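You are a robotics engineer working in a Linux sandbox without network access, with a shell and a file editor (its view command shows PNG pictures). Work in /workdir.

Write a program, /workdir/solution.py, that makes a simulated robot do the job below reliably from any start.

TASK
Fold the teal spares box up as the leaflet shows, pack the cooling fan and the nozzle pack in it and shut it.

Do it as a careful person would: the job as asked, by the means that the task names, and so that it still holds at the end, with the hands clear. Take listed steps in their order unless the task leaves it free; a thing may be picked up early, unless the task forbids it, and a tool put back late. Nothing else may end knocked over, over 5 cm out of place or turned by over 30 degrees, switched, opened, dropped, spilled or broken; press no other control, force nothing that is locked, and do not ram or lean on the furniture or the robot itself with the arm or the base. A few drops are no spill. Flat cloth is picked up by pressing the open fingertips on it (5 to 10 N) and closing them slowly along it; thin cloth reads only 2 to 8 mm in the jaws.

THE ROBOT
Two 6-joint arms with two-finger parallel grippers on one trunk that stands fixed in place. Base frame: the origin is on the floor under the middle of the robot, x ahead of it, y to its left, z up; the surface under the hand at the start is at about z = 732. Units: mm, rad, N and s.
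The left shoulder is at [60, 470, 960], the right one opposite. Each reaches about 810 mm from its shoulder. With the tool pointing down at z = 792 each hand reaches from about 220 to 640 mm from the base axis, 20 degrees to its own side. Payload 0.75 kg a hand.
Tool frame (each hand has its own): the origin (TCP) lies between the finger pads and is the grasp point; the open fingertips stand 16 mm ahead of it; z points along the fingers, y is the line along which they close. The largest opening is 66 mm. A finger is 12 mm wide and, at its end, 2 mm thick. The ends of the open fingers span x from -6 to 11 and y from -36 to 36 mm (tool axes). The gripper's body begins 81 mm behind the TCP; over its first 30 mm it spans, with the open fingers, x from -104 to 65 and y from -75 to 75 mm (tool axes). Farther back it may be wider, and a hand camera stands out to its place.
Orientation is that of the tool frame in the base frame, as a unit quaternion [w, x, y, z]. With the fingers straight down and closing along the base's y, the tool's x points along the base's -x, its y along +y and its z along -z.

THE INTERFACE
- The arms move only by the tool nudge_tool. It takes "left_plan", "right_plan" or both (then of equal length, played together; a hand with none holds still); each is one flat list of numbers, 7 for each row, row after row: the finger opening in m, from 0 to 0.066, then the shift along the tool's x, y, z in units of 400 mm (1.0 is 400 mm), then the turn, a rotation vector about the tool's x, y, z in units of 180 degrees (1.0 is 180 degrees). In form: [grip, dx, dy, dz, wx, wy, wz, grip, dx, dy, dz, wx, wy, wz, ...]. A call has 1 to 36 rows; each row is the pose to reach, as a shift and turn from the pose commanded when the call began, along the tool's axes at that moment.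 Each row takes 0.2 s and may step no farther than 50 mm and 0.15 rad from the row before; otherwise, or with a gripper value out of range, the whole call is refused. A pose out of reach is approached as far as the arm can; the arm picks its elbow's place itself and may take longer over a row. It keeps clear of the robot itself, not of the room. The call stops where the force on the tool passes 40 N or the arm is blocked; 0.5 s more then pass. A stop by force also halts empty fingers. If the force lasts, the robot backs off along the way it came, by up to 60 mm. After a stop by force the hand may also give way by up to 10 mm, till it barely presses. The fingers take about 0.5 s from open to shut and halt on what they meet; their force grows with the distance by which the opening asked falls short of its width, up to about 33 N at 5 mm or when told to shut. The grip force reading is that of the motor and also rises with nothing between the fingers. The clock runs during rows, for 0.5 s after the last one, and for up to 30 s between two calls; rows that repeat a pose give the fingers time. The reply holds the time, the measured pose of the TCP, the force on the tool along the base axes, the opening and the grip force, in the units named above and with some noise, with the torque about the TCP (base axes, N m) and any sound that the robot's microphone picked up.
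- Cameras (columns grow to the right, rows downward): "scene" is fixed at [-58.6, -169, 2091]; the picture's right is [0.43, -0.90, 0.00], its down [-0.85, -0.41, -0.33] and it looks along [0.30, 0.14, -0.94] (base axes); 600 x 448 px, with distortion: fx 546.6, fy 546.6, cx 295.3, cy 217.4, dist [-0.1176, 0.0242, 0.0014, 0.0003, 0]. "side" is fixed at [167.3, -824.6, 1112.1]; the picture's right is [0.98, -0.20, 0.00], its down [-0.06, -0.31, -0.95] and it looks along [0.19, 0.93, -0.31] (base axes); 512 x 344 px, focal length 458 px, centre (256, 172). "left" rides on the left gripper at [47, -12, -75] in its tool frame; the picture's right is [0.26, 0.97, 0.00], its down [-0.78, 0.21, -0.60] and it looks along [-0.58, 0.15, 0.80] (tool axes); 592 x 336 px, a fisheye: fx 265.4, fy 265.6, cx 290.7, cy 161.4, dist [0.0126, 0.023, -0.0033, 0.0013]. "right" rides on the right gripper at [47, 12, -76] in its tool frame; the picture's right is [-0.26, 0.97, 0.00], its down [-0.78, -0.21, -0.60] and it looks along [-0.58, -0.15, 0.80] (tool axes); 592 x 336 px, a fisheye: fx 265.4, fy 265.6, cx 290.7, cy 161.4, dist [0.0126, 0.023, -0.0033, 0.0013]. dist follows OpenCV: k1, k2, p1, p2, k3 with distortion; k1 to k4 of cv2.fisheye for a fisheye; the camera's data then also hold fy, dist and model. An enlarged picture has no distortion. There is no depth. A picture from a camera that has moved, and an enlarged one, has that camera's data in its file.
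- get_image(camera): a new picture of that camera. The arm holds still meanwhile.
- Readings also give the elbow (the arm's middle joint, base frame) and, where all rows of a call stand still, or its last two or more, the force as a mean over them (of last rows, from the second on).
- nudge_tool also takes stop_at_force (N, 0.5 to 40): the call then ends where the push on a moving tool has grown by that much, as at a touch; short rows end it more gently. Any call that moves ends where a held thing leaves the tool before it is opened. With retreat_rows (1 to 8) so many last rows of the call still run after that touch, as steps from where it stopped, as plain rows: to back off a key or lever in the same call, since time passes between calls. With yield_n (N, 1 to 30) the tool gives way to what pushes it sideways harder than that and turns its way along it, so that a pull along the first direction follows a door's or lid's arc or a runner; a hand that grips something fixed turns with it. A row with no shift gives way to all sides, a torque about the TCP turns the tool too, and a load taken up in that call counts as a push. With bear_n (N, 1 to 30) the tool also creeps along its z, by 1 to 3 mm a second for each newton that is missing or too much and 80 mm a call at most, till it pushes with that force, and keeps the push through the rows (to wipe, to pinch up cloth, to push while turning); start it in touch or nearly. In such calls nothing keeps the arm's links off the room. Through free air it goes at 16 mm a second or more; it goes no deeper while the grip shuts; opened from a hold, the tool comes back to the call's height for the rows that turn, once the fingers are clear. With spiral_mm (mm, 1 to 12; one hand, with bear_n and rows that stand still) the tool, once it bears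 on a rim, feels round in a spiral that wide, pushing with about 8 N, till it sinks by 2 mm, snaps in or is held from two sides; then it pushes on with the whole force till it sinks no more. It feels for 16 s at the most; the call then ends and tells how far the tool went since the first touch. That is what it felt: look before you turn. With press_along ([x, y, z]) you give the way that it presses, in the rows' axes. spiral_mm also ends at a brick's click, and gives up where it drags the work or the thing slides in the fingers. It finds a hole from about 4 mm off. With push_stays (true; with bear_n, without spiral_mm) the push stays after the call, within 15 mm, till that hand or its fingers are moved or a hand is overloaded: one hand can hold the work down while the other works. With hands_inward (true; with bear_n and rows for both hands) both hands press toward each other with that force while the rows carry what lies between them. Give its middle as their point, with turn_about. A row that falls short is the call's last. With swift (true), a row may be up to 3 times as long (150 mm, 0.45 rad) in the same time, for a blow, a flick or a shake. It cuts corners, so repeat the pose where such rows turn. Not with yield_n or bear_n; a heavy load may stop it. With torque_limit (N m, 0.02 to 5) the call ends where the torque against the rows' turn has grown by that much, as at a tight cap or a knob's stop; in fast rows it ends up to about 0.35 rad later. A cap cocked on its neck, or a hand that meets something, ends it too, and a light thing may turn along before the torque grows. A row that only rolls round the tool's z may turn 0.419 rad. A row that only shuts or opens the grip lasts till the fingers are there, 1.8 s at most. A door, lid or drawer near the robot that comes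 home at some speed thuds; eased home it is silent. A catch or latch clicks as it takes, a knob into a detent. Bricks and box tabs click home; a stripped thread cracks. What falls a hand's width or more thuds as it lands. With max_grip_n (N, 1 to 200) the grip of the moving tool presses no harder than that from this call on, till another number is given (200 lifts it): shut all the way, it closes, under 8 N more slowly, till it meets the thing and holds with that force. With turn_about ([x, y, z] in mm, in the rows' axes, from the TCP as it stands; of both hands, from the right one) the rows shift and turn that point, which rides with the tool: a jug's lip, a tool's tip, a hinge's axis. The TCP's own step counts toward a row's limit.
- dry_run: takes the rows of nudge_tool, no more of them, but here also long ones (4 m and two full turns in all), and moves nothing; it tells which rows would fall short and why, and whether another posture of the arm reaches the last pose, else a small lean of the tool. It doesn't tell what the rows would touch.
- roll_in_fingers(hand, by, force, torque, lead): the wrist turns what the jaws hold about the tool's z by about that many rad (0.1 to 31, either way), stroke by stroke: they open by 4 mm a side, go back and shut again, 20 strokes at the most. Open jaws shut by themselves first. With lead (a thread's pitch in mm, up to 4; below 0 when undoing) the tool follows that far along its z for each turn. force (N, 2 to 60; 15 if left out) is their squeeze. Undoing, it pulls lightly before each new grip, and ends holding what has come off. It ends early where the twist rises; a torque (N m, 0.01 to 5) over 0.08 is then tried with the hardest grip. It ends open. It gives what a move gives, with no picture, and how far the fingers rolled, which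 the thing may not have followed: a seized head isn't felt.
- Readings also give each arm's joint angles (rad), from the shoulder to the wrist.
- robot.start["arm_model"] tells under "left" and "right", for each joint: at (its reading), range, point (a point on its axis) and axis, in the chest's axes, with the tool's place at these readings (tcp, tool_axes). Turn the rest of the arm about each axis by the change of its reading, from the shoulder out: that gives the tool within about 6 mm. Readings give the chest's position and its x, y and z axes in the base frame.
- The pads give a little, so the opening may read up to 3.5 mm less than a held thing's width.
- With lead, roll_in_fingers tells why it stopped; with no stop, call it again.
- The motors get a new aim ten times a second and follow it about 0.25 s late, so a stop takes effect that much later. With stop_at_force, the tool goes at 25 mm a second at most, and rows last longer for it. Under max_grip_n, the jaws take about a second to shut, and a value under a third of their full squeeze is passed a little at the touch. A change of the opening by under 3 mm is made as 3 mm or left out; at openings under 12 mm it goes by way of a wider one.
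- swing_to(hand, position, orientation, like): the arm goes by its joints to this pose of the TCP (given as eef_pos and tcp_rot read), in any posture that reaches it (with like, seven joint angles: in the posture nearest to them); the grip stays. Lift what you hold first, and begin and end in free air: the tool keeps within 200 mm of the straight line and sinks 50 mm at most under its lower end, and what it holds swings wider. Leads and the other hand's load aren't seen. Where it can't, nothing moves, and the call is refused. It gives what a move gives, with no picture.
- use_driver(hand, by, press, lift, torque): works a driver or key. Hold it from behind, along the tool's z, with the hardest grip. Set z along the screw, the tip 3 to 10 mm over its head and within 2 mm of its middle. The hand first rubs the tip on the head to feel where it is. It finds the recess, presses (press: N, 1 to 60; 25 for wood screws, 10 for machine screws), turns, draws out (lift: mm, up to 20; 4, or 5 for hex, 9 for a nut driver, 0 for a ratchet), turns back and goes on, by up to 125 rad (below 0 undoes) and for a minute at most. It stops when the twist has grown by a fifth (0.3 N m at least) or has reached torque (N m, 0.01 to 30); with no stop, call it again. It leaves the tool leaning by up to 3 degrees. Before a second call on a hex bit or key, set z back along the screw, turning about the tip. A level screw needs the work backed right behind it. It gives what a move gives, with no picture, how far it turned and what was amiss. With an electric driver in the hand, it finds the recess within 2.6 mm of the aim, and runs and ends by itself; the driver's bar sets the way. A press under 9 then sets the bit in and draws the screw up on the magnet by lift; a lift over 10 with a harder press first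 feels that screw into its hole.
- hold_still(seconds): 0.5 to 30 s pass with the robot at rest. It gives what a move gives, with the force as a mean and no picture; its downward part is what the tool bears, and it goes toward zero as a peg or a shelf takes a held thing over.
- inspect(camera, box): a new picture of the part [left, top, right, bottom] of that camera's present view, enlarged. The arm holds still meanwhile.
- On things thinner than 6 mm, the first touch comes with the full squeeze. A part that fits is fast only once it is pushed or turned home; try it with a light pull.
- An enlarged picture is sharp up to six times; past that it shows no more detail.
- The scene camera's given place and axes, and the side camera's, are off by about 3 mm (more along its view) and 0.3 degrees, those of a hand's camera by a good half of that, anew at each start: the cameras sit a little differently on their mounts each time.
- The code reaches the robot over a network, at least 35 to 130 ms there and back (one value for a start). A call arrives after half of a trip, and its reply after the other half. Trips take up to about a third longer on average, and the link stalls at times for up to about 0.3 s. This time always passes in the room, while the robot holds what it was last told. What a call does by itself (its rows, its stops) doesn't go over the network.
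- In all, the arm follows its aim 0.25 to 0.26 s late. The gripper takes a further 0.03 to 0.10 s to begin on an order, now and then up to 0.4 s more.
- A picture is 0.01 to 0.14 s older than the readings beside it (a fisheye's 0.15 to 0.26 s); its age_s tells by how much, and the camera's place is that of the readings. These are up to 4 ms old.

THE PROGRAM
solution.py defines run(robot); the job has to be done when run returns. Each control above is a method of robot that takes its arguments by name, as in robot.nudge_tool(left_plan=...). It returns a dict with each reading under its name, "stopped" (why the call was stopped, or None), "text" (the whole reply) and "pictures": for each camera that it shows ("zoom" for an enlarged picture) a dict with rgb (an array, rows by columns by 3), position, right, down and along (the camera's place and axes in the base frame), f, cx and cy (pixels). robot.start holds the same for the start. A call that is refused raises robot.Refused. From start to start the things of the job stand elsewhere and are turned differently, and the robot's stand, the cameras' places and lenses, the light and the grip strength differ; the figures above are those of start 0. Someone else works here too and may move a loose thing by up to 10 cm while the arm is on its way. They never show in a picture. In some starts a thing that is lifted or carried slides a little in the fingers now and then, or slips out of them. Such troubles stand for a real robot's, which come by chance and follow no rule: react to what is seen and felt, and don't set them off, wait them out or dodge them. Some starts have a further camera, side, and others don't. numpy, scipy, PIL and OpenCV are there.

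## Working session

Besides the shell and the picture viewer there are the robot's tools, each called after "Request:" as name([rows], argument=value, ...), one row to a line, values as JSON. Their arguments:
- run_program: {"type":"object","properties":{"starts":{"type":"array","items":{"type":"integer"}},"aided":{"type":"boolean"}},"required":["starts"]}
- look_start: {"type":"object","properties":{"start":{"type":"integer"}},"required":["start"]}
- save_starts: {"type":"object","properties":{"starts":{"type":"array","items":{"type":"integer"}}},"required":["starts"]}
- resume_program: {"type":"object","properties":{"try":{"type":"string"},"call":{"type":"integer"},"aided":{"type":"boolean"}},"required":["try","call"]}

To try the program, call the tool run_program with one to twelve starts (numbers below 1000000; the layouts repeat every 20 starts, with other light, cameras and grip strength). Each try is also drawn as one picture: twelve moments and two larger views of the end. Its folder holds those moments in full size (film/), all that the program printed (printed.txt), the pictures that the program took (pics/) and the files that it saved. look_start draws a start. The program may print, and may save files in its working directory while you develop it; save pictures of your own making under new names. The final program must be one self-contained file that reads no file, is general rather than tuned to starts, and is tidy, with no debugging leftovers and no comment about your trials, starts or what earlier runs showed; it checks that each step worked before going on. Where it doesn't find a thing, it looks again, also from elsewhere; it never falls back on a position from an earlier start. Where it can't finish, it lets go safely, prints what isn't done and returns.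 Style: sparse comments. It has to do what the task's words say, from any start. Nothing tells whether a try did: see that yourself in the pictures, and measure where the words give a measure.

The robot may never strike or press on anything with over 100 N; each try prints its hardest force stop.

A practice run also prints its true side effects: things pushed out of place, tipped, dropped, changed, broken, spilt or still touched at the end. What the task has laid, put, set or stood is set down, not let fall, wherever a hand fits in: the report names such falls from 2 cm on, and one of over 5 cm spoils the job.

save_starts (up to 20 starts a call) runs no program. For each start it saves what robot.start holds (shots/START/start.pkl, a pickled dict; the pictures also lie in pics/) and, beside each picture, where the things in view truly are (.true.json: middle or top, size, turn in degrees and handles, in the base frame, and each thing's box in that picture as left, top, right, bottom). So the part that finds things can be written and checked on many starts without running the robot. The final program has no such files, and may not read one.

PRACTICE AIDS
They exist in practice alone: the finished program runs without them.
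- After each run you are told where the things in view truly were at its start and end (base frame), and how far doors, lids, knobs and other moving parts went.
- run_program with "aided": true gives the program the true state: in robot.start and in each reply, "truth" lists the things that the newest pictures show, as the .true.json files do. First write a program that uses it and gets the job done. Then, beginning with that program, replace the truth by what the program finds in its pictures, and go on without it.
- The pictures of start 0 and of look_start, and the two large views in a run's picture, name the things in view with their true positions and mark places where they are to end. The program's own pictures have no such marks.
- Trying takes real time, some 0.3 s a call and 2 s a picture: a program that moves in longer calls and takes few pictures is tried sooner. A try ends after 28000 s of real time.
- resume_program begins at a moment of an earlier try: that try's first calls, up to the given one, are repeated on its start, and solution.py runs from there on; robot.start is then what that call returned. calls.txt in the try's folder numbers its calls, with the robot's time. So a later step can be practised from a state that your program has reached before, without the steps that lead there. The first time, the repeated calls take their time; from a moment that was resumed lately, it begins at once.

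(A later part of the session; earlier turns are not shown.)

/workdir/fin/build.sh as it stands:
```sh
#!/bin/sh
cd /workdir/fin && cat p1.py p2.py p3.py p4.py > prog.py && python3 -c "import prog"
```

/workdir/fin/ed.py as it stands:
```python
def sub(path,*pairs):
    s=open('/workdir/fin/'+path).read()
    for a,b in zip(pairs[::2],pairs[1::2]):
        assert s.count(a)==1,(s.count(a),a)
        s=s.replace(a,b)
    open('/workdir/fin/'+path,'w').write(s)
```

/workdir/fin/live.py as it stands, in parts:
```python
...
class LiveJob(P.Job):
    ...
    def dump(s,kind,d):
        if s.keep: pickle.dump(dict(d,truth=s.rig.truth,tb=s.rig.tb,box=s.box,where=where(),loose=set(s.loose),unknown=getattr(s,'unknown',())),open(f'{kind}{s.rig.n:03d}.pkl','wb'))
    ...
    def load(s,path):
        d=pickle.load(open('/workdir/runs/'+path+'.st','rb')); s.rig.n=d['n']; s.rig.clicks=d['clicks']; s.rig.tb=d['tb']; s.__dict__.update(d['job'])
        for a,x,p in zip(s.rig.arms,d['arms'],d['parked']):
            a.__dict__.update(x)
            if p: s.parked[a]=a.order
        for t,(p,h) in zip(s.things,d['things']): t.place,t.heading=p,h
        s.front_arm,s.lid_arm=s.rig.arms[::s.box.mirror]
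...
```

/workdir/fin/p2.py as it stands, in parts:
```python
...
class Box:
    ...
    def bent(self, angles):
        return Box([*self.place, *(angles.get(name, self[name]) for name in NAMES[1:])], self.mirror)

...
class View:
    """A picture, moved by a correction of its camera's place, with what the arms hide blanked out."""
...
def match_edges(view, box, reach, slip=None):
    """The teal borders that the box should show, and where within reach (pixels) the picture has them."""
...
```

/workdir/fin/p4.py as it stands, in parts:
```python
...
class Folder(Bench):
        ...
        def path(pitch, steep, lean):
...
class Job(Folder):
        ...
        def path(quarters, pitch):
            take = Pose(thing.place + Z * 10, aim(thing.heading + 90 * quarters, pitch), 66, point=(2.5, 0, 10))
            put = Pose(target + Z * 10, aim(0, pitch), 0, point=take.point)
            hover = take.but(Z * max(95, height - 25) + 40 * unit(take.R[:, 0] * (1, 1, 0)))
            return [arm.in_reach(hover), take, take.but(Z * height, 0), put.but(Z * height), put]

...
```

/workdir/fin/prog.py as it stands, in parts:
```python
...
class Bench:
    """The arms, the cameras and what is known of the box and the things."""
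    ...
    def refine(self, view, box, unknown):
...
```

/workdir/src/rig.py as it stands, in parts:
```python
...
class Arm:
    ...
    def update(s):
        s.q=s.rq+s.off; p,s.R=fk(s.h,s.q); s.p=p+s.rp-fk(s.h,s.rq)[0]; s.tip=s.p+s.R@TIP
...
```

```bash
cd /workdir/fin; cat p1.py
```

```text
"""Fold the teal spares box, pack the cooling fan and the nozzle pack in it, and shut it.

Lengths are in mm, forces in N, angles in degrees. The box's frame has u across the box, v toward
its lid and z up; it is mirrored where the lid lies to the left, and the arms then swap parts.
"""
import re
from contextlib import suppress
from functools import partial
from itertools import product

import cv2
import numpy as np
from scipy.optimize import least_squares
from scipy.spatial import ConvexHull, cKDTree
from scipy.spatial.transform import Rotation

TABLE = 732.0
EYE = np.eye(3)
X, Y, Z = EYE


class Failed(Exception):
    """A move did not come off; its step may be tried again."""


class GaveUp(Exception):
    """The job cannot go on."""


# Geometry

def cs(angle):
    return np.cos(np.radians(angle)), np.sin(np.radians(angle))


def Rx(angle):
    c, s = cs(angle)
    return np.array([[1, 0, 0], [0, c, -s], [0, s, c]])


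def Ry(angle):
    c, s = cs(angle)
    return np.array([[c, 0, s], [0, 1, 0], [-s, 0, c]])


def Rz(angle):
    c, s = cs(angle)
    return np.array([[c, -s, 0], [s, c, 0], [0, 0, 1]])


def rot(vector):
    return Rotation.from_rotvec(np.radians(vector)).as_matrix()


def rotvec(R):
    return np.degrees(Rotation.from_matrix(R).as_rotvec())


def atan2(y, x):
    return np.degrees(np.arctan2(y, x))


def acos(x):
    return np.degrees(np.arccos(np.clip(x, -1, 1)))


def wrap(angle):
    return (angle + 180) % 360 - 180


def norm(vectors):
    return np.linalg.norm(vectors, axis=-1)


def unit(vectors):
    return vectors / (norm(vectors)[..., None] + 1e-9)


def block(xs, ys, zs):
    return np.array(list(product(xs, ys, zs)), float)


def aim(heading, pitch, roll=0):
    """Tool axes with the fingers pointing toward heading and down by pitch."""
    return Rz(heading) @ Ry(pitch) @ Rx(roll) @ Ry(90)


TIP = (2.5, 0, 16)
HEEL = (8.5, 0, 16)


class Pose:
    """The tool's own point at p, its axes R, its opening, and the force it is to exert."""

    def __init__(self, p, R, grip, force=(0, 0, 0), point=TIP):
        flip = np.array([1, np.sign(np.linalg.det(R)), 1])
        self.p, self.force = np.array(p, float), np.array(force, float)
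        self.R, self.grip, self.point = R * flip, grip, flip * point
        self.tcp = self.p - self.R @ self.point

    def but(self, shift=(0, 0, 0), grip=None, force=(0, 0, 0)):
        return Pose(self.p + shift, self.R, self.grip if grip is None else grip, force, self.point)

    def toward(self, other, share):
        def mix(a, b):
            return a + (b - a) * share
        return Pose(mix(self.p, other.p), self.R @ rot(rotvec(self.R.T @ other.R) * share),
                    mix(self.grip, other.grip), mix(self.force, other.force), mix(self.point, other.point))


class Frame:
    def __init__(self, origin, axes):
        self.origin, self.axes = np.array(origin, float), axes

    def at(self, points):
        return self.origin + np.asarray(points) @ self.axes.T

    def local(self, points):
        return (points - self.origin) @ self.axes

    def sub(self, origin=(0, 0, 0), axes=EYE):
        return Frame(self.at(origin), self.axes @ axes)

    def about(self, centre, axes):
        return self.sub(centre, axes).sub(-np.array(centre))

    def pose(self, p, R, grip, force=(0, 0, 0), point=TIP):
        return Pose(self.at(p), self.axes @ R, grip, self.axes @ force, point)


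# The arms

UPPER, UPPER_BEND, FOREARM, WRIST = 305.85, 11.227, 300.0, 199.7
LIMITS = np.array([[-175, -104, 2, -175, -105, -175], [175, 70, 178, 175, 126, 175]])
FRICTION = np.array([0.13, 1.2, 0.36, 0.1, 0.12, 0.2])
STIFFNESS = np.array([2970, 7330, 4010, 436, 908, 175])  # N mm per degree
PLATE_FRONT, PLATE_TOP = 178, 833
HAND_PARTS = [block((-25, 25), (-75, 75), (-81, -104)),
              block((20, 65), (-25, 25), (-74, -105)),
              block((-108, -25), (-24, 24), (-98, -140)),
              block((-32, 32), (-32, 32), (-104, -225))]


def fingers(opening):
    inner = opening / 2
    finger = np.r_[block((-3, 8), (inner, inner + 3), (16,)), block((-24, 26), (inner, inner + 26), (-45, -81))]
    return [finger, finger * (1, -1, 1)]


def hand_gap(pose, points):
    """The least distance from the hand to any of the points."""
    local, half = Frame(pose.tcp, pose.R).local(points), pose.grip / 2
    parts = HAND_PARTS + [block((-12, 14), (-half - 13, half + 13), (16, -15)),
                          block((-24, 26), (-half - 26, half + 26), (-15, -81))]
    return min(norm(local - local.clip(part.min(0), part.max(0))).min() for part in parts)


class Arm:
    def __init__(self, name, reply):
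        self.name = name
        self.sign = -1 if name == 'left' else 1
        self.shoulder = np.array([60.0, -470 * self.sign, 960])
        self.offsets, self.mount, self.heading, self.lift = np.zeros((4, 6))
        self.read(reply)
        self.order = self.read_p, self.read_R
        self.settle(66)

    def read(self, reply):
        if self.name + '_eef_pos' in reply:
            self.read_q = np.degrees(reply[self.name + '_joint angles'])[[0, 1, 3, 4, 5, 6]]
            self.read_p = np.array(reply[self.name + '_eef_pos'])
            self.read_R = Rotation.from_quat(np.roll(reply[self.name + '_tcp_rot'], -1)).as_matrix()
            self.width = reply[self.name + '_width']

    @property
    def q(self):
        return self.read_q + self.offsets

    @property
    def tip(self):
        return Frame(*self.tool(self.q)).at(TIP)

    @property
    def miss(self):
        return Frame(*self.tool(self.q)).at(self.goal.point) - self.goal.p

    def trim(self):
        """Allow from now on for what the last move, through free air, fell short by."""
        self.lift = self.lift + self.goal_q - self.q

    def settle(self, grip):
        """Take the measured pose as the one that the next move starts from."""
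        self.goal_q, self.goal = self.q, Pose(self.tip, self.tool(self.q)[1], grip)

    def links(self, q):
        base = Rz(self.sign * q[0])
        elbow = self.shoulder + base @ Ry(q[1] + UPPER_BEND) @ Z * UPPER
        forearm = base @ Ry(q[1] + q[2] - 90)
        wrist = elbow + forearm[:, 0] * FOREARM
        R = forearm @ Rx(self.sign * q[3]) @ Ry(q[4]) @ Rx(self.sign * q[5]) @ Ry(90)
        return base, elbow, forearm, wrist, R

    def tool(self, q):
        *_, wrist, R = self.links(q)
        return wrist + R[:, 2] * WRIST, R

    def spare_reach(self, pose):
        return UPPER + FOREARM - norm(pose.tcp - pose.R[:, 2] * WRIST - self.shoulder)

    def in_reach(self, pose):
        """The pose, drawn toward the shoulder if it lies beyond full stretch."""
        return pose.but(unit(self.shoulder - pose.tcp + pose.R[:, 2] * WRIST) * max(3 - self.spare_reach(pose), 0))

    def solve(self, pose):
        w = pose.tcp - pose.R[:, 2] * WRIST - self.shoulder
        span, heading = norm(w), atan2(w[1], w[0])
        q1 = acos(w[2] / span) - acos((UPPER**2 + span**2 - FOREARM**2) / (2 * UPPER * span)) - UPPER_BEND
        q2 = 180 - acos((UPPER**2 + FOREARM**2 - span**2) / (2 * UPPER * FOREARM)) + UPPER_BEND
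        M = (Rz(heading) @ Ry(q1 + q2 - 90)).T @ pose.R @ Ry(-90)
        return np.array([self.sign * heading, q1, q2, self.sign * atan2(M[1, 0], -M[2, 0]),
                         acos(M[0, 0]), self.sign * atan2(M[0, 1], M[0, 2])])

    def joint_room(self, q):
        return min((q - self.offsets - LIMITS[0]).min(), (LIMITS[1] - q + self.offsets).min())

    def sag(self, q):
        """How far the joints sink under the arm's own weight."""
        base, elbow, _, wrist, R = self.links(q)
        mass = np.array([0.8, 1.1, 1.1])
        out = np.array([self.shoulder + (elbow - self.shoulder) * 0.68, elbow + (wrist - elbow) * 0.55,
                        wrist + R[:, 2] * 80]) @ base[:, 0]
        return np.array([0, 1.324e-3 * mass @ (out - self.shoulder @ base[:, 0]),
                         0.687e-3 * mass[1:] @ (out[1:] - elbow @ base[:, 0]), 0, 0, 0])

    def give(self, q, pose):
        """How far the joints must be asked beyond q to exert the pose's force."""
        base, elbow, forearm, wrist, R = self.links(q)
        axes = [self.sign * Z, base[:, 1], base[:, 1], self.sign * forearm[:, 0],
                (forearm @ Rx(self.sign * q[3]))[:, 1], self.sign * R[:, 2]]
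        levers = pose.p - np.array([self.shoulder, self.shoulder, elbow, wrist, wrist, wrist])
        return np.cross(axes, levers) @ pose.force / STIFFNESS

    def ease(self, path):
        """How far a path keeps from full stretch, a straight wrist, the joints' ends and the robot's plate."""
        between = [a.toward(b, share) for a, b in zip(path, path[1:]) if np.abs(a.R - b.R).max() > 0.2
                   for share in (0.25, 0.5, 0.75)]
        least = 5
        for pose in path + between:
            q, hand = self.solve(pose), Frame(pose.tcp, pose.R).at(np.vstack(HAND_PARTS))
            plate = np.maximum(hand[:, 0] - PLATE_FRONT, hand[:, 2] - PLATE_TOP).min()
            least = min(least, self.spare_reach(pose) / 2 - 6, q[4] - 14, self.joint_room(q) - 4, plate / 2 - 9)
        return least

    def choose(self, path, *options):
        """The easiest of the paths that the options give; each option's first value is preferred."""
        def merit(choice):
            return self.ease(path(*choice)) - 0.04 * sum(abs(c - o[0]) for c, o in zip(choice, options))
        return max(product(*options), key=merit)

    def solids(self):
        base, elbow, forearm, wrist, R = self.links(self.q)
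        upper = Frame(self.shoulder, base @ Ry(self.q[1] + UPPER_BEND))
        return [Frame(*self.tool(self.q)).at(part) for part in fingers(self.width) + HAND_PARTS] + [
            Frame(elbow, forearm).at(block((-30, FOREARM + 25), (-36, 36), (-30, 30))),
            upper.at(block((-60, 40), (-45, 45), (-40, UPPER + 30)))]


class Rig:
    """Plays paths of poses, allowing for the joints' offsets, sag, friction and give."""

    def __init__(self, robot):
        self.robot = robot
        self.arms = [Arm(name, robot.start) for name in ('left', 'right')]
        self.clicks = 0

    def call(self, control, **arguments):
        try:
            reply = getattr(self.robot, control)(**arguments)
        except self.robot.Refused as refusal:
            raise Failed(f'{control} was refused: {refusal}') from None
        for arm in self.arms:
            arm.read(reply)
        self.clicks += ' '.join(re.findall(r'heard:.*', reply['text'])).count('click')
        return reply

    def wait(self, seconds):
        self.call('hold_still', seconds=seconds)

    def swing(self, arm, pose):
        q = arm.solve(pose) - arm.offsets
        p, R = arm.tool(q)
        self.call('swing_to', hand=arm.name, position=p.tolist(), like=np.radians(np.insert(q, 2, 0)).tolist(),
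                  orientation=np.roll(Rotation.from_matrix(R).as_quat(), 1).tolist())
        arm.settle(arm.goal.grip)
        arm.order, arm.lift = (p, R), np.zeros(6)

    @staticmethod
    def sample(paths, speed, turn, hold):
        """Each arm's poses, one for every row."""
        count = max(map(len, paths.values()))
        paths = {arm: [arm.goal, *path] + [path[-1]] * (count - len(path)) for arm, path in paths.items()}
        times = [max(max(norm(b.tcp - a.tcp + (b.R - a.R) @ TIP) / speed, norm(rotvec(a.R.T @ b.R)) / turn,
                         abs(b.grip - a.grip) / 100, norm(b.force - a.force) / 25, 1e-3)
                     for a, b in (path[k:k + 2] for path in paths.values())) for k in range(count)]
        ends = np.r_[0, np.cumsum(times)]
        rows = int(np.ceil(ends[-1] / 0.2))
        places = np.interp(np.arange(1, rows + hold + 1) / rows * ends[-1], ends, range(count + 1))
        legs = np.minimum(places.astype(int), count - 1)
        return {arm: [path[k].toward(path[k + 1], place - k) for k, place in zip(legs, places)]
                for arm, path in paths.items()}

    @staticmethod
    def trace(arm, poses):
        """For each pose: itself, its joint angles, the joints' way of travel and the angles to ask for."""
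        heading, last, steps = arm.heading, arm.q + arm.give(arm.goal_q, arm.goal), []
        for pose in poses:
            q = arm.solve(pose)
            if arm.spare_reach(pose) < 0.5 or arm.joint_room(q) < 1:
                raise Failed(f'the {arm.name} hand cannot reach {pose.p.round()}')
            wanted = q + arm.give(q, pose)
            moving = np.abs(wanted - last) > 0.07
            heading, last = np.where(moving, np.sign(wanted - last), heading), np.where(moving, wanted, last)
            steps.append((pose, q, heading, wanted - arm.offsets - arm.sag(q) + FRICTION * heading))
        return steps

    @staticmethod
    def rows(traces, first):
        """As many rows as one call takes, from a step on, and the step that each row belongs to."""
        rows, last, owners = {arm: [] for arm in traces}, {arm: arm.order for arm in traces}, []
        for k in range(first, min(map(len, traces.values()))):
            ends = {arm: arm.tool(steps[k][3] + arm.lift) for arm, steps in traces.items()}
            moves = {arm: (p - last[arm][0], rotvec(last[arm][1].T @ R)) for arm, (p, R) in ends.items()}
            parts = 1 + int(max(max(norm(shift) / 48, norm(turn) / 8.3) for shift, turn in moves.values()))
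            if owners and len(owners) + parts > 36:
                break
            for (arm, (shift, turn)), share in product(moves.items(), np.arange(1, parts + 1) / parts):
                (p, R), origin = last[arm], Frame(*arm.order)
                rows[arm] += [np.clip(traces[arm][k][0].grip, 0, 66) / 1000, *origin.local(p + shift * share) / 400,
                              *rotvec(origin.axes.T @ R @ rot(turn * share)) / 180]
            last, owners = ends, owners + [k] * parts
        return rows, last, owners

    def move(self, paths, speed=100, turn=30, hold=1, **options):
        traces = {arm: self.trace(arm, poses) for arm, poses in self.sample(paths, speed, turn, hold).items()}
        count, done = min(map(len, traces.values())), 0
        for _ in range(count + 3):
            rows, orders, owners = self.rows(traces, done)
            plans = {arm.name + '_plan': [float(x) for x in row] for arm, row in rows.items()}
            reply = self.call('nudge_tool', **plans, **options)
            for arm, steps in traces.items():
                arm.order, (arm.goal, arm.goal_q, arm.heading, _) = orders[arm], steps[owners[-1]]
            done, stop = owners[-1] + 1, reply['stopped']
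            if stop:
                # After a stop the motors hold the measured pose and bear the arms' weight by themselves.
                for arm in self.arms:
                    arm.order, arm.lift = (arm.read_p, arm.read_R), arm.sag(arm.q)
                row = re.search(r'row (\d+).*left the tool', stop)
                if not row:
                    self.abort(stop)
                done = min(owners[min(int(row[1]), len(owners)) - 1] + 1, count - 1)
                for arm in self.arms:
                    traces.setdefault(arm, self.trace(arm, [arm.goal]) * count)
            elif 'out of reach' in reply['text']:
                for arm in traces:
                    if f'{arm.name} hand out of reach' in reply['text']:
                        arm.order = arm.tool(arm.read_q - arm.sag(arm.q) + arm.lift)
                self.abort('a pose was out of reach')
            if done == count:
                return
        self.abort('a move kept stopping')

    def abort(self, why):
        for arm in self.arms:
            arm.settle(arm.goal.grip)
        raise Failed(why)

    def go(self, arm, *path, **options):
        self.move({arm: path}, **options)
```

```bash
cd /workdir/fin; cat p2.py; cat live.py; cat t3.py
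```

```text
# The box

def both_halves(half):
    return half + [(-u, v) for u, v in reversed(half)]


def mirrored(outline, su, sv=1):
    return [(su * u, sv * v) for u, v in outline]


SIDE = [(86.5, -68.8), (139.4, -68.8), (139.4, 68.8), (86.5, 68.8)]
EAR = [(90, 68.3), (137.8, 68.3), (137.8, 108.3), (128.2, 128.1), (90, 128.1)]
WING = [(82, 131.2), (90.9, 133), (100.2, 138.6), (109.2, 149), (126.5, 180.3), (126.5, 233.3), (82, 250.5)]
ENDS, WALLS = {1: 'near', -1: 'far'}, {1: 'back', -1: 'front'}
# Each panel's parent, the (u, v) that leads square onto its crease, and its outline in the flat blank.
PANELS = {
    'base': (None, None, both_halves([(86.5, -71.6), (86.5, 71.6)])),
    'front wall': ('base', (0, -71.6), both_halves([(88, -124.6), (86.5, -71.6)])),
    'wall top': ('front wall', (0, -124.6), both_halves([(84, -131.3), (84, -124.6)])),
    'inner wall': ('wall top', (0, -131.3), both_halves([(80.7, -182.7), (83.8, -131.3)])),
    'back wall': ('base', (0, 71.6), both_halves([(86.5, 71.6), (86.5, 124.6)])),
    'lid': ('back wall', (0, 124.6), both_halves([(82.6, 124.6), (82.6, 257.6)])),
    'flap': ('lid', (0, 257.6), both_halves([(77, 257.6), (65.3, 302)])),
    **{f'{end} side': ('base', (su * 86.5, 0), mirrored(SIDE, su)) for su, end in ENDS.items()},
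    **{f'{end} front ear': (f'{end} side', (0, -68.3), mirrored(EAR, su, -1)) for su, end in ENDS.items()},
    **{f'{end} back ear': (f'{end} side', (0, 68.3), mirrored(EAR, su)) for su, end in ENDS.items()},
    **{f'{end} wing': ('lid', (su * 82, 0), mirrored(WING, su)) for su, end in ENDS.items()}}
NAMES = list(PANELS)
HALF_CARD = 1.5


def panel_frames(angles):
    frames = {'base': Frame((0, 0, HALF_CARD), EYE)}
    for name, angle in zip(NAMES[1:], angles):
        parent, (u, v), _ = PANELS[name]
        frames[name] = frames[parent].about((u, v, 0), Rx(angle * np.sign(v)) if v else Ry(-angle * np.sign(u)))
    return frames


def card_model():
    """The panels as slabs (planes, and which of them are teal), and points along their edges."""
    planes, teal = np.tile([0, 0, 1, -HALF_CARD], (len(NAMES), 9, 1)), np.ones((len(NAMES), 9), bool)
    edges = []
    for i, name in enumerate(NAMES):
        outline = np.array([(u, v, 0) for u, v in PANELS[name][2]])
        creases = [np.array([*crease, 0]) for other, (parent, crease, _) in PANELS.items()
                   if parent and name in (other, parent)]
        planes[i, 0, 2] = -1
        for k, (a, b) in enumerate(zip(outline, np.roll(outline, -1, 0))):
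            along = unit(b - a)
            out = np.cross(along, Z) * np.sign(np.cross(along, Z) @ (a - outline.mean(0)))
            planes[i, k + 2] = [*out, -out @ a]
            teal[i, k + 2] = any(max(abs((end - c) @ unit(c)) for end in (a, b)) < 1 for c in creases)
            edges += [(i, *(a + along * s + Z * face), *along)
                      for s in np.arange(2.5, norm(b - a) - 2, 4.5) for face in (HALF_CARD, -HALF_CARD)]
    edges = np.array(edges)
    return planes, teal, edges[:, 0].astype(int), edges[:, 1:4], edges[:, 4:]


PLANES, PLANE_IS_TEAL, EDGE_PANEL, EDGE_POINT, EDGE_ALONG = card_model()


class Box:
    """A state of the box: x, y and heading in the job's own coordinates, then the creases' angles."""

    def __init__(self, state, mirror):
        self.state, self.mirror = np.array(state, float), mirror
        self.place = self.state[:3]
        self.frame = Frame((state[0], mirror * state[1], TABLE), np.diag([1, mirror, 1]) @ Rz(state[2]))
        frames = panel_frames(self.state[3:]).values()
        self.origins = self.frame.at([frame.origin for frame in frames])
        self.axes = self.frame.axes @ np.array([frame.axes for frame in frames])

    def __getitem__(self, name):
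        return self.state[2 + NAMES.index(name)]

    def moved(self, place):
        return Box([*place, *self.state[3:]], self.mirror)

    def bent(self, angles):
        return Box([*self.place, *(angles.get(name, self[name]) for name in NAMES[1:])], self.mirror)

    def outlines(self):
        return [Frame(origin, axes).at([(u, v, 0) for u, v in outline])
                for origin, axes, (_, _, outline) in zip(self.origins, self.axes, PANELS.values())]

    def edge_points(self, which=slice(None), ahead=0):
        panel, points = EDGE_PANEL[which], EDGE_POINT[which] + ahead * EDGE_ALONG[which]
        return self.origins[panel] + np.einsum('nij,nj->ni', self.axes[panel], points)

    def shows_teal(self, eye, targets):
        """Whether each ray from the eye meets a teal face first."""
        normals = np.einsum('pij,pkj->pki', self.axes, PLANES[..., :3])
        gaps = np.einsum('pki,pi->pk', normals, self.origins - eye) - PLANES[..., 3]
        rates = (unit(targets - eye) @ normals.reshape(-1, 3).T).reshape(-1, *gaps.shape) + 1e-9
        depths = gaps / rates
        entries = np.where(rates < 0, depths, 0)
        entry = entries.max(2)
        entry[entry > np.where(rates > 0, depths, np.inf).min(2)] = np.inf
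        rays, first = np.arange(len(targets)), entry.argmin(1)
        return np.isfinite(entry[rays, first]) & PLANE_IS_TEAL[first, entries[rays, first].argmax(1)]


# Seeing

def tealness(rgb):
    return (rgb[..., 1] - rgb[..., 0]) / (rgb.mean(-1) + 12)


class View:
    """A picture, moved by a correction of its camera's place, with what the arms hide blanked out."""

    def __init__(self, picture, correction, hidden=()):
        self.picture = picture
        self.eye = correction.at(picture['position'])
        self.axes = np.array([picture[axis] for axis in ('right', 'down', 'along')]) @ correction.axes.T
        self.rgb = cv2.GaussianBlur(picture['rgb'].astype(np.float32), (0, 0), 0.7)
        mask = np.zeros(self.rgb.shape[:2], np.uint8)
        for solid in hidden:
            if picture.get('model') == 'fisheye' or norm(unit(solid - self.eye) - self.axes[2]).min() < 0.8:
                cv2.fillConvexPoly(mask, cv2.convexHull(self.project(solid).clip(-9999, 9999).astype(np.int32)), 1)
        self.rgb[cv2.dilate(mask, np.ones((7, 7), np.uint8)) > 0] = np.nan

    def correction(self, slip):
        """The camera's slip (a shift, then a turn about itself) as a motion of the whole frame."""
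        return Frame(slip[:3], EYE).about(self.eye, rot(slip[3:]))

    def project(self, points, slip=None):
        if slip is not None:
            points = self.correction(slip).local(points)
        x, y, z = np.moveaxis((points - self.eye) @ self.axes.T, -1, 0)
        lens, k = self.picture, self.picture.get('dist')
        if lens.get('model') == 'fisheye':
            radius = np.hypot(x, y) + 1e-9
            angle = np.arctan2(radius, z)
            scale = angle * np.polyval([*k[3::-1], 1], angle**2) / radius
            a, b = x * scale, y * scale
        else:
            a, b = x / z, y / z
            if k is not None:
                r2 = np.minimum(a * a + b * b, 1.5)
                scale = np.polyval([k[4], k[1], k[0], 1], r2)
                a, b = (a * scale + 2 * k[2] * a * b + k[3] * (r2 + 2 * a * a),
                        b * scale + 2 * k[3] * a * b + k[2] * (r2 + 2 * b * b))
        return np.stack([lens['cx'] + lens['f'] * a, lens['cy'] + lens.get('fy', lens['f']) * b], -1)

    def colours(self, pixels):
        pixels = pixels.astype(np.float32)
        return cv2.remap(self.rgb, pixels[..., 0], pixels[..., 1], cv2.INTER_LINEAR, borderValue=(np.nan,) * 3)

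    def from_above(self, low, high, cell, height=0):
        """A map of a level plane: each cell's place and colour."""
        x, y = np.meshgrid(np.arange(low[0], high[0], cell), np.arange(low[1], high[1], cell))
        places = np.dstack([x, y, np.full(x.shape, TABLE + height)])
        return places[..., :2], self.colours(self.project(places))


def match_edges(view, box, reach, slip=None):
    """The teal borders that the box should show, and where within reach (pixels) the picture has them."""
    which = np.arange(len(EDGE_PANEL))
    eye = view.eye if slip is None else view.eye + slip[:3]
    points = box.edge_points(which)
    along = box.edge_points(which, 1) - points
    across = np.cross(unit(points - eye), along)
    keep = (norm(across) > 0.35) & np.isfinite(view.colours(view.project(points, slip)[None])[0, :, 0])
    across = unit(across) * norm(points - eye)[:, None] / view.picture['f']
    teal = np.zeros((4, len(which)), bool)
    teal[:, keep] = [box.shows_teal(eye, (points + k * across)[keep]) for k in (-2, -0.3, 0.3, 2)]
    keep &= (teal[0] == teal[1]) & (teal[1] != teal[2]) & (teal[2] == teal[3])
    if not keep.any():
        return which[keep], np.zeros((0, 2)), np.zeros((0, 2)), keep[keep]
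    which, points, along = which[keep], points[keep], along[keep]
    pixels = view.project(points, slip)
    normals = unit(view.project(points + along, slip) - pixels)[:, ::-1] * (1, -1)
    outward = view.project(points + (across * np.where(teal[0], 1, -1)[:, None])[keep], slip) - pixels
    normals *= np.sign((normals * outward).sum(1))[:, None]
    steps = np.arange(-reach - 3, reach + 3.1, 0.5)
    rgb = view.colours(pixels[:, None] + normals[:, None] * steps[:, None])
    level = np.clip((tealness(rgb) - 0.08) / 0.3, 0, 1)
    drop = np.nan_to_num(level[:, 2:-10] - level[:, 10:-2])
    best = np.argmax(drop * (1 - 0.3 * np.abs(steps[6:-6]) / reach), 1)
    rows, near = np.arange(len(best))[:, None], best[:, None] + np.arange(12)
    slope = np.nan_to_num(np.diff(rgb[..., 0] - rgb[..., 1]))[rows, near].clip(1e-3) ** 2
    offsets = (slope * (steps[near] + 0.25)).sum(1) / slope.sum(1)
    return which, pixels + normals * offsets[:, None], normals, drop[rows[:, 0], best] > 0.55


def fit(view, box, prior, spread, reaches):
    """Fit the box's state and the camera's slip to a picture, each as far as its spread lets it."""
    values, free, split = np.r_[box.state, np.zeros(6)], spread > 0, len(box.state)

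    def errors(x, sample):
        values[free] = x
        pixels = view.project(Box(values[:split], box.mirror).edge_points(which[sample]), values[split:])
        return ((pixels - targets[sample]) * normals[sample]).sum(1)

    def cost(x, noise):
        e = errors(x, found) / noise
        return np.r_[np.sign(e) * np.sqrt(np.log1p(e * e)), (x - prior[free]) / spread[free]]

    for reach in reaches:
        which, targets, normals, found = match_edges(view, Box(values[:split], box.mirror), reach, values[split:])
        if found.sum() < 12:
            return box, np.zeros(6), 0.0
        best = least_squares(cost, values[free], args=(max(reach / 4, 1),), x_scale='jac', max_nfev=15).x
        close = np.abs(errors(best, found)) < 1.5
    return Box(values[:split], box.mirror), values[split:], close.sum() / (len(found) + 20)


def scan(view, box, name):
    """The box with one crease at the angle that agrees best with the picture, or in doubt as expected."""
    def agreement(candidate):
        found = match_edges(view, candidate, 3)[3]
        return found.sum() - 0.45 * len(found) + 11 * (abs(candidate[name] - box[name]) < 12)

    angles = np.arange(0, 95, 1.2) if name in ('back wall', 'lid') else range(0, 112, 4)
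    return max((box.bent({name: angle}) for angle in angles), key=agreement)


def search(view, box, span, turns, cell=4):
    """The place within span, and the turn, at which the box's outline covers the most teal."""
    half = 330 // cell
    reach = span + half * cell
    places, rgb = view.from_above(box.frame.origin - reach, box.frame.origin + reach + 1, cell)
    evidence = np.nan_to_num(np.clip((tealness(rgb) - 0.23) / 0.15, -1, 1))
    results = []
    for turn in turns:
        stamp = np.zeros((2 * half + 1,) * 2, np.uint8)
        for corners in box.moved(box.place + (0, 0, turn)).outlines():
            shadow = view.eye + (corners - view.eye) * (view.eye[2] - TABLE) / (view.eye[2] - corners[:, 2:])
            cv2.fillConvexPoly(stamp, (((shadow - box.frame.origin)[:, :2] / cell + half) * 16).astype(np.int32), 1,
                               shift=4)
        _, score, _, (i, j) = cv2.minMaxLoc(cv2.matchTemplate(evidence, stamp.astype(np.float32), cv2.TM_CCORR))
        x, y = places[j + half, i + half]
        results.append((score, (x, box.mirror * y, box.place[2] + turn)))
    return box.moved(max(results)[1])


def stands_out(feature, size, cell, eye):
    """For each cell of a map: by how much a block there outdoes all four rims, and at which heading.

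    The map lies at half the block's height; eye is the camera's place from the map's middle.
    """
    layers = np.dstack([np.nan_to_num(feature), np.isfinite(feature)]).astype(np.float32)
    half = int((np.hypot(*size[:2]) / 2 + 18) / cell)
    grid = np.dstack(np.meshgrid(*[np.arange(-half, half + 1) * cell] * 2))
    levels = np.array([grid + (eye[:2] - grid) * z / eye[2] for z in np.linspace(-0.5, 0.5, 7) * size[2]])
    headings = np.arange(0, 90 if size[0] == size[1] else 180, 2 * cell)

    def mean(mask):
        total, share = cv2.split(cv2.filter2D(layers, -1, mask / mask.sum(), borderType=cv2.BORDER_CONSTANT))
        return np.where(share > 0.5, total / (share + 1e-6), np.nan)

    scores = []
    for heading in headings:
        local = levels @ Rz(heading)[:2, :2]
        beyond = np.abs(local) - np.array(size[:2]) / 2
        distance = beyond.max(-1).min(0)
        rim = (distance > cell / 2) & (distance < 3 * cell + 1)
        rims = [mean(rim & (beyond[3].argmax(-1) == k) & (local[3, ..., k] * side > 0))
                for k in (0, 1) for side in (1, -1)]
        band = mean((distance < 0) & (distance > -3 * cell - 1))
        scores.append(np.nan_to_num(band - 0.8 * np.max(rims, 0) - 0.2 * np.median(rims, 0), nan=-1))
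    return np.max(scores, 0), headings[np.argmax(scores, 0)]


def blackness(rgb):
    return -np.log(rgb.max(-1) + 10) - 1.5 * np.clip(np.ptp(rgb, axis=-1) / (rgb.mean(-1) + 12), 0.1, 0.35)


def yellowness(rgb):
    yellow, blue = rgb[..., :2].min(-1), rgb[..., 2]
    return np.log((yellow - blue / 2).clip(40) + 30) + ((yellow - blue) / (rgb.mean(-1) + 12)).clip(0)


class Thing:
    def __init__(self, name, size, feature):
        self.name, self.size, self.feature = name, size, feature
        self.place, self.heading = None, 0

    def candidates(self, view, low, high, cell, allowed=None):
        """The contrast, place and heading of the likeliest spots, best first."""
        places, rgb = view.from_above(low, high, cell, self.size[2] / 2)
        middle = np.array([*places.mean((0, 1)), TABLE + self.size[2] / 2])
        score, headings = stands_out(self.feature(rgb), self.size, cell, view.eye - middle)
        if allowed is not None:
            score[~allowed(places)] = -1
        for _ in range(4):
            best = np.unravel_index(score.argmax(), score.shape)
            yield score[best], np.array([*places[best], TABLE]), headings[best]
            score[norm(places - places[best]) < 40] = -1

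    def find(self, view, near, span=75):
        contrast, place, heading = next(self.candidates(view, near - span, near + span, 1.5))
        if contrast > 0.33:
            self.place, self.heading = place, heading
        return contrast > 0.33
import sys,pickle,time,os; sys.path[:0]=['/workdir/fin','/workdir/src']
import numpy as np, prog as P
from prog import Z,TABLE,norm
from boxm import truth_state
from chk import where
from PIL import Image
LOG=open('log.txt','w')
def log(*a): print(*a,file=LOG,flush=True)
def true_box(truth,mirror,last):
    pose,ang=truth_state(truth)
    sw={'r':'near','l':'far'} if mirror>0 else {'l':'near','r':'far'}
    N={'front':'front wall','top':'wall top','inner':'inner wall','back':'back wall','lid':'lid','flap':'flap'}; S={'side':'side','bear':'back ear','fear':'front ear','wing':'wing'}
    A={N.get(k) or f'{sw[k[0]]} {S[k[1:]]}':v for k,v in ang.items()}
    b=(last if last is not None else P.Box(np.zeros(17),mirror)).bent(A)
    if pose is not None: b=b.moved([pose[0],mirror*pose[1],pose[2]%360 if mirror>0 else P.wrap(-pose[2])+180])
    return b
SH={n:''.join(w[0] for w in n.split()) if ' ' in n else n for n in P.NAMES}
class LiveRig(P.Rig):
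    n=0; truth=None; job=None; told=None; tb=None
    def call(s,control,**kw):
        rep=super().call(control,**kw); s.n+=1; s.rep=rep; s.truth=rep.get('truth',s.truth)
        note=[l for l in rep['text'].split('\n') if l.startswith(('stopped','heard')) or 'out of reach' in l]
        if note: log('   NOTE',s.n,where(),note)
        j=s.job
        if s.truth and j.box is not None: s.tb=true_box(s.truth,j.box.mirror,s.tb)
        if control=='nudge_tool': s.force={a:np.array(rep[a.name+'_force']) for a in s.arms}
        return rep
    def move(s,paths,**kw):
        try: super().move(paths,**kw)
        finally:
            j=s.job
            if j.box is not None and hasattr(s,'force'):
                L=j.box.frame.axes.T; i=lambda v:str(np.round(v).astype(int).tolist()).replace(' ',''); o=''
                if s.tb is not None:
                    old=s.told if s.told is not None else s.tb; ch={SH[n]:round(s.tb[n]) for n in P.NAMES[1:] if abs(s.tb[n]-old[n])>1.5}
                    tilt={t['name']:t for t in s.truth}.get('teal spares box',{}).get('tilt')
                    s.told=old.bent({n:s.tb[n] for n in P.NAMES[1:] if SH[n] in ch}); o=f'{s.tb.place} {tilt or ""} '+' '.join(f'{k}={v}' for k,v in ch.items())
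                e=lambda a:P.Frame(*a.tool(a.q)).at(a.goal.point)-a.goal.p
                log('  ',s.n,where().split('/')[-1],o,*[f"{'F' if a is j.front_arm else 'B'}{'*' if a in paths else ''} e{i(L@e(a))} f{i(L@s.force[a])} w{a.width:.0f}" for a in (j.front_arm,j.lid_arm) if j.parked.get(a) is not a.order])
class LiveJob(P.Job):
    keep=True
    def __init__(s,robot):
        robot.start.setdefault('pictures',{}).setdefault('scene',None)
        P.Rig,old=LiveRig,P.Rig; super().__init__(robot); P.Rig=old; s.rig.job=s; s.rig.truth=robot.start.get('truth'); s.t0=time.time()
        shot=P.Shot; job=s
        class Shot(shot):
            def __init__(x,rig,arm):
                super().__init__(rig,arm); job.dump('h',dict(picture=x.picture,arm=arm.name,reading=x.reading,width=x.width,offsets=arm.offsets,mount=arm.mount))
        P.Shot=Shot
    def dump(s,kind,d):
        if s.keep: pickle.dump(dict(d,truth=s.rig.truth,tb=s.rig.tb,box=s.box,where=where(),loose=set(s.loose),unknown=getattr(s,'unknown',())),open(f'{kind}{s.rig.n:03d}.pkl','wb'))
    def overview(s,*a):
        v=super().overview(*a); s.dump('s',dict(picture=v.picture,correction=s.correction,solids=[x for a in s.rig.arms for x in a.solids()])); return v
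    def refine(s,*a):
        r=super().refine(*a); s.support=r[0]; return r
    def look(s,*unknown):
        s.unknown=unknown; t=time.process_time(); r=super().look(*unknown); tb=s.rig.tb; s.unknown=()
        log('LOOK',s.rig.n,where(),s.box.place,f'sup {s.support:.2f} moved {r:.1f} cpu {time.process_time()-t:.1f}',{SH[n]:round(s.box[n]) for n in unknown},
            *(('ERR',s.box.place-tb.place,{SH[n]:round(s.box[n]-tb[n]) for n in P.NAMES[1:] if abs(s.box[n]-tb[n])>2.5}) if tb is not None else ()))
        return r
    def calibrate(s):
        super().calibrate()
        for a in s.rig.arms: log('CAL',a.name,a.offsets,a.mount)
    def carry(s,thing,*a):
        T={t['name']:t for t in s.rig.truth or []}.get(thing.name); log('CARRY',thing.name,thing.place,thing.heading,T and (T['centre'],T['yaw']),'to',a[0]); super().carry(thing,*a)
    def state(s):
        return dict(n=s.rig.n,arms=[a.__dict__ for a in s.rig.arms],clicks=s.rig.clicks,tb=s.rig.tb,things=[(t.place,t.heading) for t in s.things],
                    job={k:getattr(s,k) for k in ('scene','correction','box','loose','table')},parked=[s.parked.get(a) is a.order for a in s.rig.arms])
    def load(s,path):
        d=pickle.load(open('/workdir/runs/'+path+'.st','rb')); s.rig.n=d['n']; s.rig.clicks=d['clicks']; s.rig.tb=d['tb']; s.__dict__.update(d['job'])
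        for a,x,p in zip(s.rig.arms,d['arms'],d['parked']):
            a.__dict__.update(x)
            if p: s.parked[a]=a.order
        for t,(p,h) in zip(s.things,d['things']): t.place,t.heading=p,h
        s.front_arm,s.lid_arm=s.rig.arms[::s.box.mirror]
    def play(s,first=0,last=99,resume=None,strict=False):
        steps=s.steps(); k=first
        try:
            if resume: s.load(resume.replace(':','/st') if ':' in resume else f'{resume}/st{first}')
            else: s.prepare()
            for k in range(first,min(last+1,len(steps))):
                pickle.dump(s.state(),open(f'st{k}.st','wb')); log('STEP',k,steps[k][0],'call',s.rig.n,'real',round(time.time()-s.t0))
                name,action,ranges=steps[k]
                def act(attempt):
                    if attempt: log('RETRY',k,attempt)
                    if attempt>=(strict or 9): raise P.GaveUp('strict')
                    try: action(attempt)
                    except P.Failed as f: log('FAILED',f); raise
                s.carry_out(name,act,ranges)
            pickle.dump(s.state(),open(f'st{k+1}.st','wb')); log('STEP',k+1,'end call',s.rig.n); print('done up to',k,'real',round(time.time()-s.t0))
        except (P.Failed,P.GaveUp) as e: print('GAVE UP at',k,e); log('GAVE UP',e)
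import sys,pickle,glob,time; sys.path[:0]=['/workdir/fin','/workdir/src']
import numpy as np, prog as P
np.set_printoptions(precision=1,suppress=True,linewidth=200)
for run in sys.argv[1:]:
    for f in sorted(glob.glob(f'/workdir/runs/{run}/s[0-9]*.pkl')):
        d=pickle.load(open(f,'rb'))
        if not d['unknown'] or d['tb'] is None: continue
        j=P.Bench.__new__(P.Bench); j.loose=d['loose']; v=P.View(d['picture'],d['correction'],d['solids']); t=time.time()
        E={'side':82,'ear':95,'wing':92,'flap':57}; ex={n:E[n.split()[-1]] for n in d['unknown'] if n.split()[-1] in E}
        if 'flap' in ex: ex.update({'back wall':32,'lid':0})
        sup,b=j.refine(v,d['box'].bent(ex),d['unknown']); tb=d['tb']
        e={n:(round(b[n]),round(tb[n])) for n in d['unknown']}
        if any(abs(a-c)>4 for a,c in e.values()) or sup<0.6: print(f.split('/')[-2:],f'{sup:.2f} {time.time()-t:.1f}s',e)
```

```bash
cd /workdir/fin; cat > t10.py <<'EOF'
import sys,pickle,glob,time; sys.path[:0]=['/workdir/fin','/workdir/src']
import numpy as np, prog as P
from multiprocessing import Pool
def one(f):
    d=pickle.load(open(f,'rb'))
    if not d.get('unknown') or d['tb'] is None: return []
    out=[]
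    j=P.Bench.__new__(P.Bench); j.loose=d['loose']; v=P.View(d['picture'],d['correction'],d['solids'])
    E={'side':82,'ear':95,'wing':92,'flap':57}; ex={n:E[n.split()[-1]] for n in d['unknown'] if n.split()[-1] in E}
    if 'flap' in ex: ex.update({'back wall':32,'lid':0})
    old=P.scan
    def scan(view,box,name):
        angles = np.arange(0, 95, 1.2) if name in ('back wall', 'lid') else np.arange(0, 112, 4)
        a=[]
        for x in angles:
            found=P.match_edges(view,box.bent({name:x}),3)[3]; a.append(found.sum()-0.45*len(found))
        a=np.array(a); out.append((f,name,box[name],d['tb'][name],angles,a))
        return box.bent({name:angles[np.argmax(a+5*(abs(angles-box[name])<12))]})
    P.scan=scan
    try: j.refine(v,d['box'].bent(ex),d['unknown'])
    finally: P.scan=old
    return out
if __name__=='__main__':
    fs=[f for run in sys.argv[1:] for f in sorted(glob.glob(f'/workdir/runs/{run}/s[0-9]*.pkl'))]
    with Pool(2) as p: R=sum(p.map(one,fs,8),[])
    pickle.dump(R,open('/tmp/curves.pkl','wb'))
    for f,n,ex,t,ang,a in R:
        near=abs(ang-t)<9
        if not near.any(): continue
        m=a[near].max()-a[abs(ang-t)>14].max()
        if abs(ex-t)>12 or m<4: print(f.split('/')[-2:],n,f'ex {ex:.0f} true {t:.0f} margin {m:.1f} rival {ang[abs(ang-t)>14][a[abs(ang-t)>14].argmax()]:.0f} vs expected {a[near].max()-a[abs(ang-ex)<12].max():.1f}')
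EOF
OMP_NUM_THREADS=1 timeout 560 python3 t10.py '052_*' '053_*' '054_*'
```

```text
['052_start0', 's465.pkl'] back wall ex 91 true 51 margin 13.5 rival 91 vs expected 13.5
['052_start0', 's465.pkl'] lid ex 88 true 51 margin 38.3 rival 88 vs expected 38.3
['052_start10', 's125.pkl'] near side ex 87 true 0 margin 29.5 rival 20 vs expected 99.2
['052_start10', 's398.pkl'] far wing ex 68 true 57 margin -0.3 rival 72 vs expected -0.3
['052_start2', 's140.pkl'] far front ear ex 95 true 69 margin 6.2 rival 96 vs expected 6.2
['052_start2', 's165.pkl'] far front ear ex 95 true 71 margin 4.7 rival 96 vs expected 4.7
['053_start0', 's411.pkl'] lid ex 103 true 93 margin -3.5 rival 41 vs expected 0.0
['053_start0', 's412.pkl'] lid ex 103 true 93 margin -16.8 rival 70 vs expected 19.8
['053_start0', 's413.pkl'] lid ex 103 true 93 margin -3.5 rival 41 vs expected 0.0
['053_start0', 's425.pkl'] lid ex 102 true 92 margin 1.0 rival 17 vs expected 0.0
['053_start2', 's413.pkl'] lid ex 89 true 95 margin -1.8 rival 11 vs expected 0.0
['053_start2', 's425.pkl'] lid ex 97 true 93 margin -7.8 rival 11 vs expected 0.0
['054_start16', 's398.pkl'] back wall ex 88 true 88 margin -3.8 rival 73 vs expected -5.0
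['054_start16', 's398.pkl'] lid ex 92 true 91 margin 2.2 rival 65 vs expected 0.0
['054_start17', 's188.pkl'] near back ear ex 98 true 96 margin -1.6 rival 0 vs expected 0.0
```

```bash
cd /workdir/fin; python3 - <<'EOF'
from ed import sub
sub('p2.py',"""        return found.sum() - 0.45 * len(found) + 11 * (abs(candidate[name] - box[name]) < 12)
""","""        return found.sum() - 0.45 * len(found) + (4 if 'ear' in name else 11) * (abs(candidate[name] - box[name]) < 12)
""")
EOF
./build.sh; cd ..; grep -h -E 'drag|bring' runs/054_start5/log.txt | cut -c1-170 | head -70
```

```text
   43 drag:909 [450.4 -41.7 185.7]   F* e[1,-1,0] f[4,-5,0] w20 B* e[1,1,-3] f[4,1,2] w20
LOOK 44 bring:948/drag:910 [451.7 -40.4 185.5] sup 0.89 moved 0.0 cpu 0.1 {} ERR [ 1.4  1.3 -0.1] {}
   45 drag:912 [450.4 -41.7 185.7]   F* e[1,-2,1] f[-1,1,8] w20 B* e[2,2,0] f[1,0,14] w20
   46 drag:914 [417.   12.8 170.2]   F* e[1,-5,1] f[-3,4,2] w20 B* e[3,1,0] f[-5,0,0] w20
   47 drag:916 [417.4  12.7 170.2]   F* e[-1,1,4] f[1,-1,-2] w20 B* e[0,1,2] f[1,1,-3] w20
LOOK 54 fold_side:976/bring:950 [419.   13.9 170. ] sup 0.85 moved 135.7 cpu 0.6 {} ERR [ 1.6  1.2 -0.2] {}
   55 drag:909 [417.4  12.6 170.2]   F* e[1,-2,-2] f[4,-2,1] w20 B* e[1,1,-2] f[3,2,2] w20
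LOOK 56 bring:948/drag:910 [418.9  13.8 170. ] sup 0.88 moved 0.2 cpu 0.2 {} ERR [ 1.5  1.2 -0.2] {}
   57 drag:912 [417.8  12.7 170.2]   F* e[2,-1,1] f[-1,0,10] w20 B* e[0,2,1] f[0,-2,12] w20
   58 drag:914 [414.9  17.8 166.3]   F* e[0,-2,1] f[5,0,10] w20 B* e[2,2,1] f[-4,-1,-1] w20
   59 drag:916 [414.9  17.6 166.3]   F* e[0,1,2] f[1,-1,-1] w20 B* e[-1,0,3] f[1,1,-2] w20
LOOK 64 fold_side:976/bring:950 [416.4  18.9 166.1] sup 0.84 moved 25.4 cpu 0.2 {} ERR [ 1.6  1.2 -0.2] {}
   65 drag:909 [414.9  17.6 166.3]   F* e[2,0,-3] f[3,-1,0] w20 B* e[1,3,-4] f[2,2,2] w20
LOOK 66 bring:948/drag:910 [416.5  18.8 166.1] sup 0.86 moved 0.1 cpu 0.2 {} ERR [ 1.6  1.2 -0.2] {}
   67 drag:912 [414.9  17.7 166.3]   F* e[3,-2,0] f[-2,0,9] w20 B* e[0,3,0] f[3,4,16] w20
   68 drag:914 [413.1  18.6 165.2]   F* e[2,-1,1] f[4,-1,11] w20 B* e[1,3,0] f[-5,-3,0] w20
   69 drag:916 [413.2  18.6 165.2]   F* e[0,0,2] f[1,-1,-1] w20 B* e[-2,0,4] f[-1,1,-2] w20
LOOK 74 fold_side:976/bring:950 [414.9  19.7 165. ] sup 0.85 moved 7.9 cpu 0.2 {} ERR [ 1.7  1.2 -0.2] {}
   75 drag:909 [413.2  18.6 165.2]   F* e[1,-1,-2] f[3,-1,1] w20 B* e[0,2,-4] f[2,3,2] w20
LOOK 76 bring:948/drag:910 [414.9  19.8 165. ] sup 0.85 moved 0.1 cpu 0.2 {} ERR [ 1.6  1.2 -0.2] {}
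   77 drag:912 [413.3  18.4 165.2]   F* e[2,-2,1] f[0,-2,12] w20 B* e[2,3,0] f[2,6,16] w20
   78 drag:914 [411.4  19.1 164.2]   F* e[4,-1,1] f[1,0,11] w20 B* e[1,3,1] f[-4,-2,1] w20
   79 drag:916 [412.5  18.8 164.1]   F* e[-2,1,5] f[1,-1,-2] w20 B* e[0,1,2] f[1,1,-2] w20
LOOK 84 fold_side:976/bring:950 [414.1  20.  163.9] sup 0.85 moved 6.6 cpu 0.2 {} ERR [ 1.5  1.2 -0.1] {}
   85 drag:909 [412.5  18.8 164.1]   F* e[1,-1,-1] f[3,-2,1] w20 B* e[-1,1,-4] f[2,3,2] w20
LOOK 86 bring:948/drag:910 [414.   19.9 163.9] sup 0.87 moved 0.1 cpu 0.2 {} ERR [ 1.5  1.1 -0.1] {}
   87 drag:912 [412.8  18.9 164.1]   F* e[3,-1,1] f[0,3,9] w20 B* e[-1,3,0] f[1,0,14] w20
   88 drag:914 [410.4  19.4 163.1]   F* e[3,-1,1] f[2,-2,10] w20 B* e[2,3,0] f[-4,-2,0] w19
   89 drag:916 [410.9  19.2 163.1]   F* e[-1,0,2] f[1,0,-2] w20 B* e[-1,0,3] f[0,2,-2] w20
LOOK 94 fold_side:976/bring:950 [412.5  20.4 162.9] sup 0.85 moved 7.4 cpu 0.2 {} ERR [ 1.5  1.2 -0.2] {}
   135 drag:909 [410.1  16.4 161.4]   F* e[0,0,-2] f[4,-1,0] w20 B* e[2,1,-3] f[1,3,2] w20
LOOK 136 bring:948/drag:910 [411.6  17.5 161.1] sup 0.92 moved 0.1 cpu 0.2 {} ERR [ 1.5  1.1 -0.2] {}
   137 drag:912 [410.4  16.8 161.4]   F* e[2,-2,1] f[2,1,15] w20 B* e[0,3,0] f[2,2,15] w20
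   138 drag:914 [412.9  23.1 167.1]   F* e[3,-4,1] f[-5,2,1] w20 B* e[1,0,0] f[7,5,14] w20
   139 drag:916 [413.2  23.3 167.2]   F* e[-2,0,6] f[1,-1,-2] w20 B* e[0,-2,2] f[0,-1,-2] w20
LOOK 144 fold_ear:1023/bring:950 [414.9  24.4 167. ] sup 0.91 moved 34.9 cpu 0.3 {} ERR [ 1.7  1.1 -0.2] {}
LOOK 269 bring:948/haul:934 [406.2 -11.2 171.3] sup 0.93 moved 0.1 cpu 0.2 {} ERR [ 1.2  1.1 -0. ] {'wt': 11, 'iw': -10}
LOOK 276 seat_front:1155/bring:950 [408.7  -7.4 183. ] sup 0.94 moved 66.3 cpu 0.4 {} ERR [ 1.8  1.3 -0.3] {'wt': 11, 'iw': -10}
```

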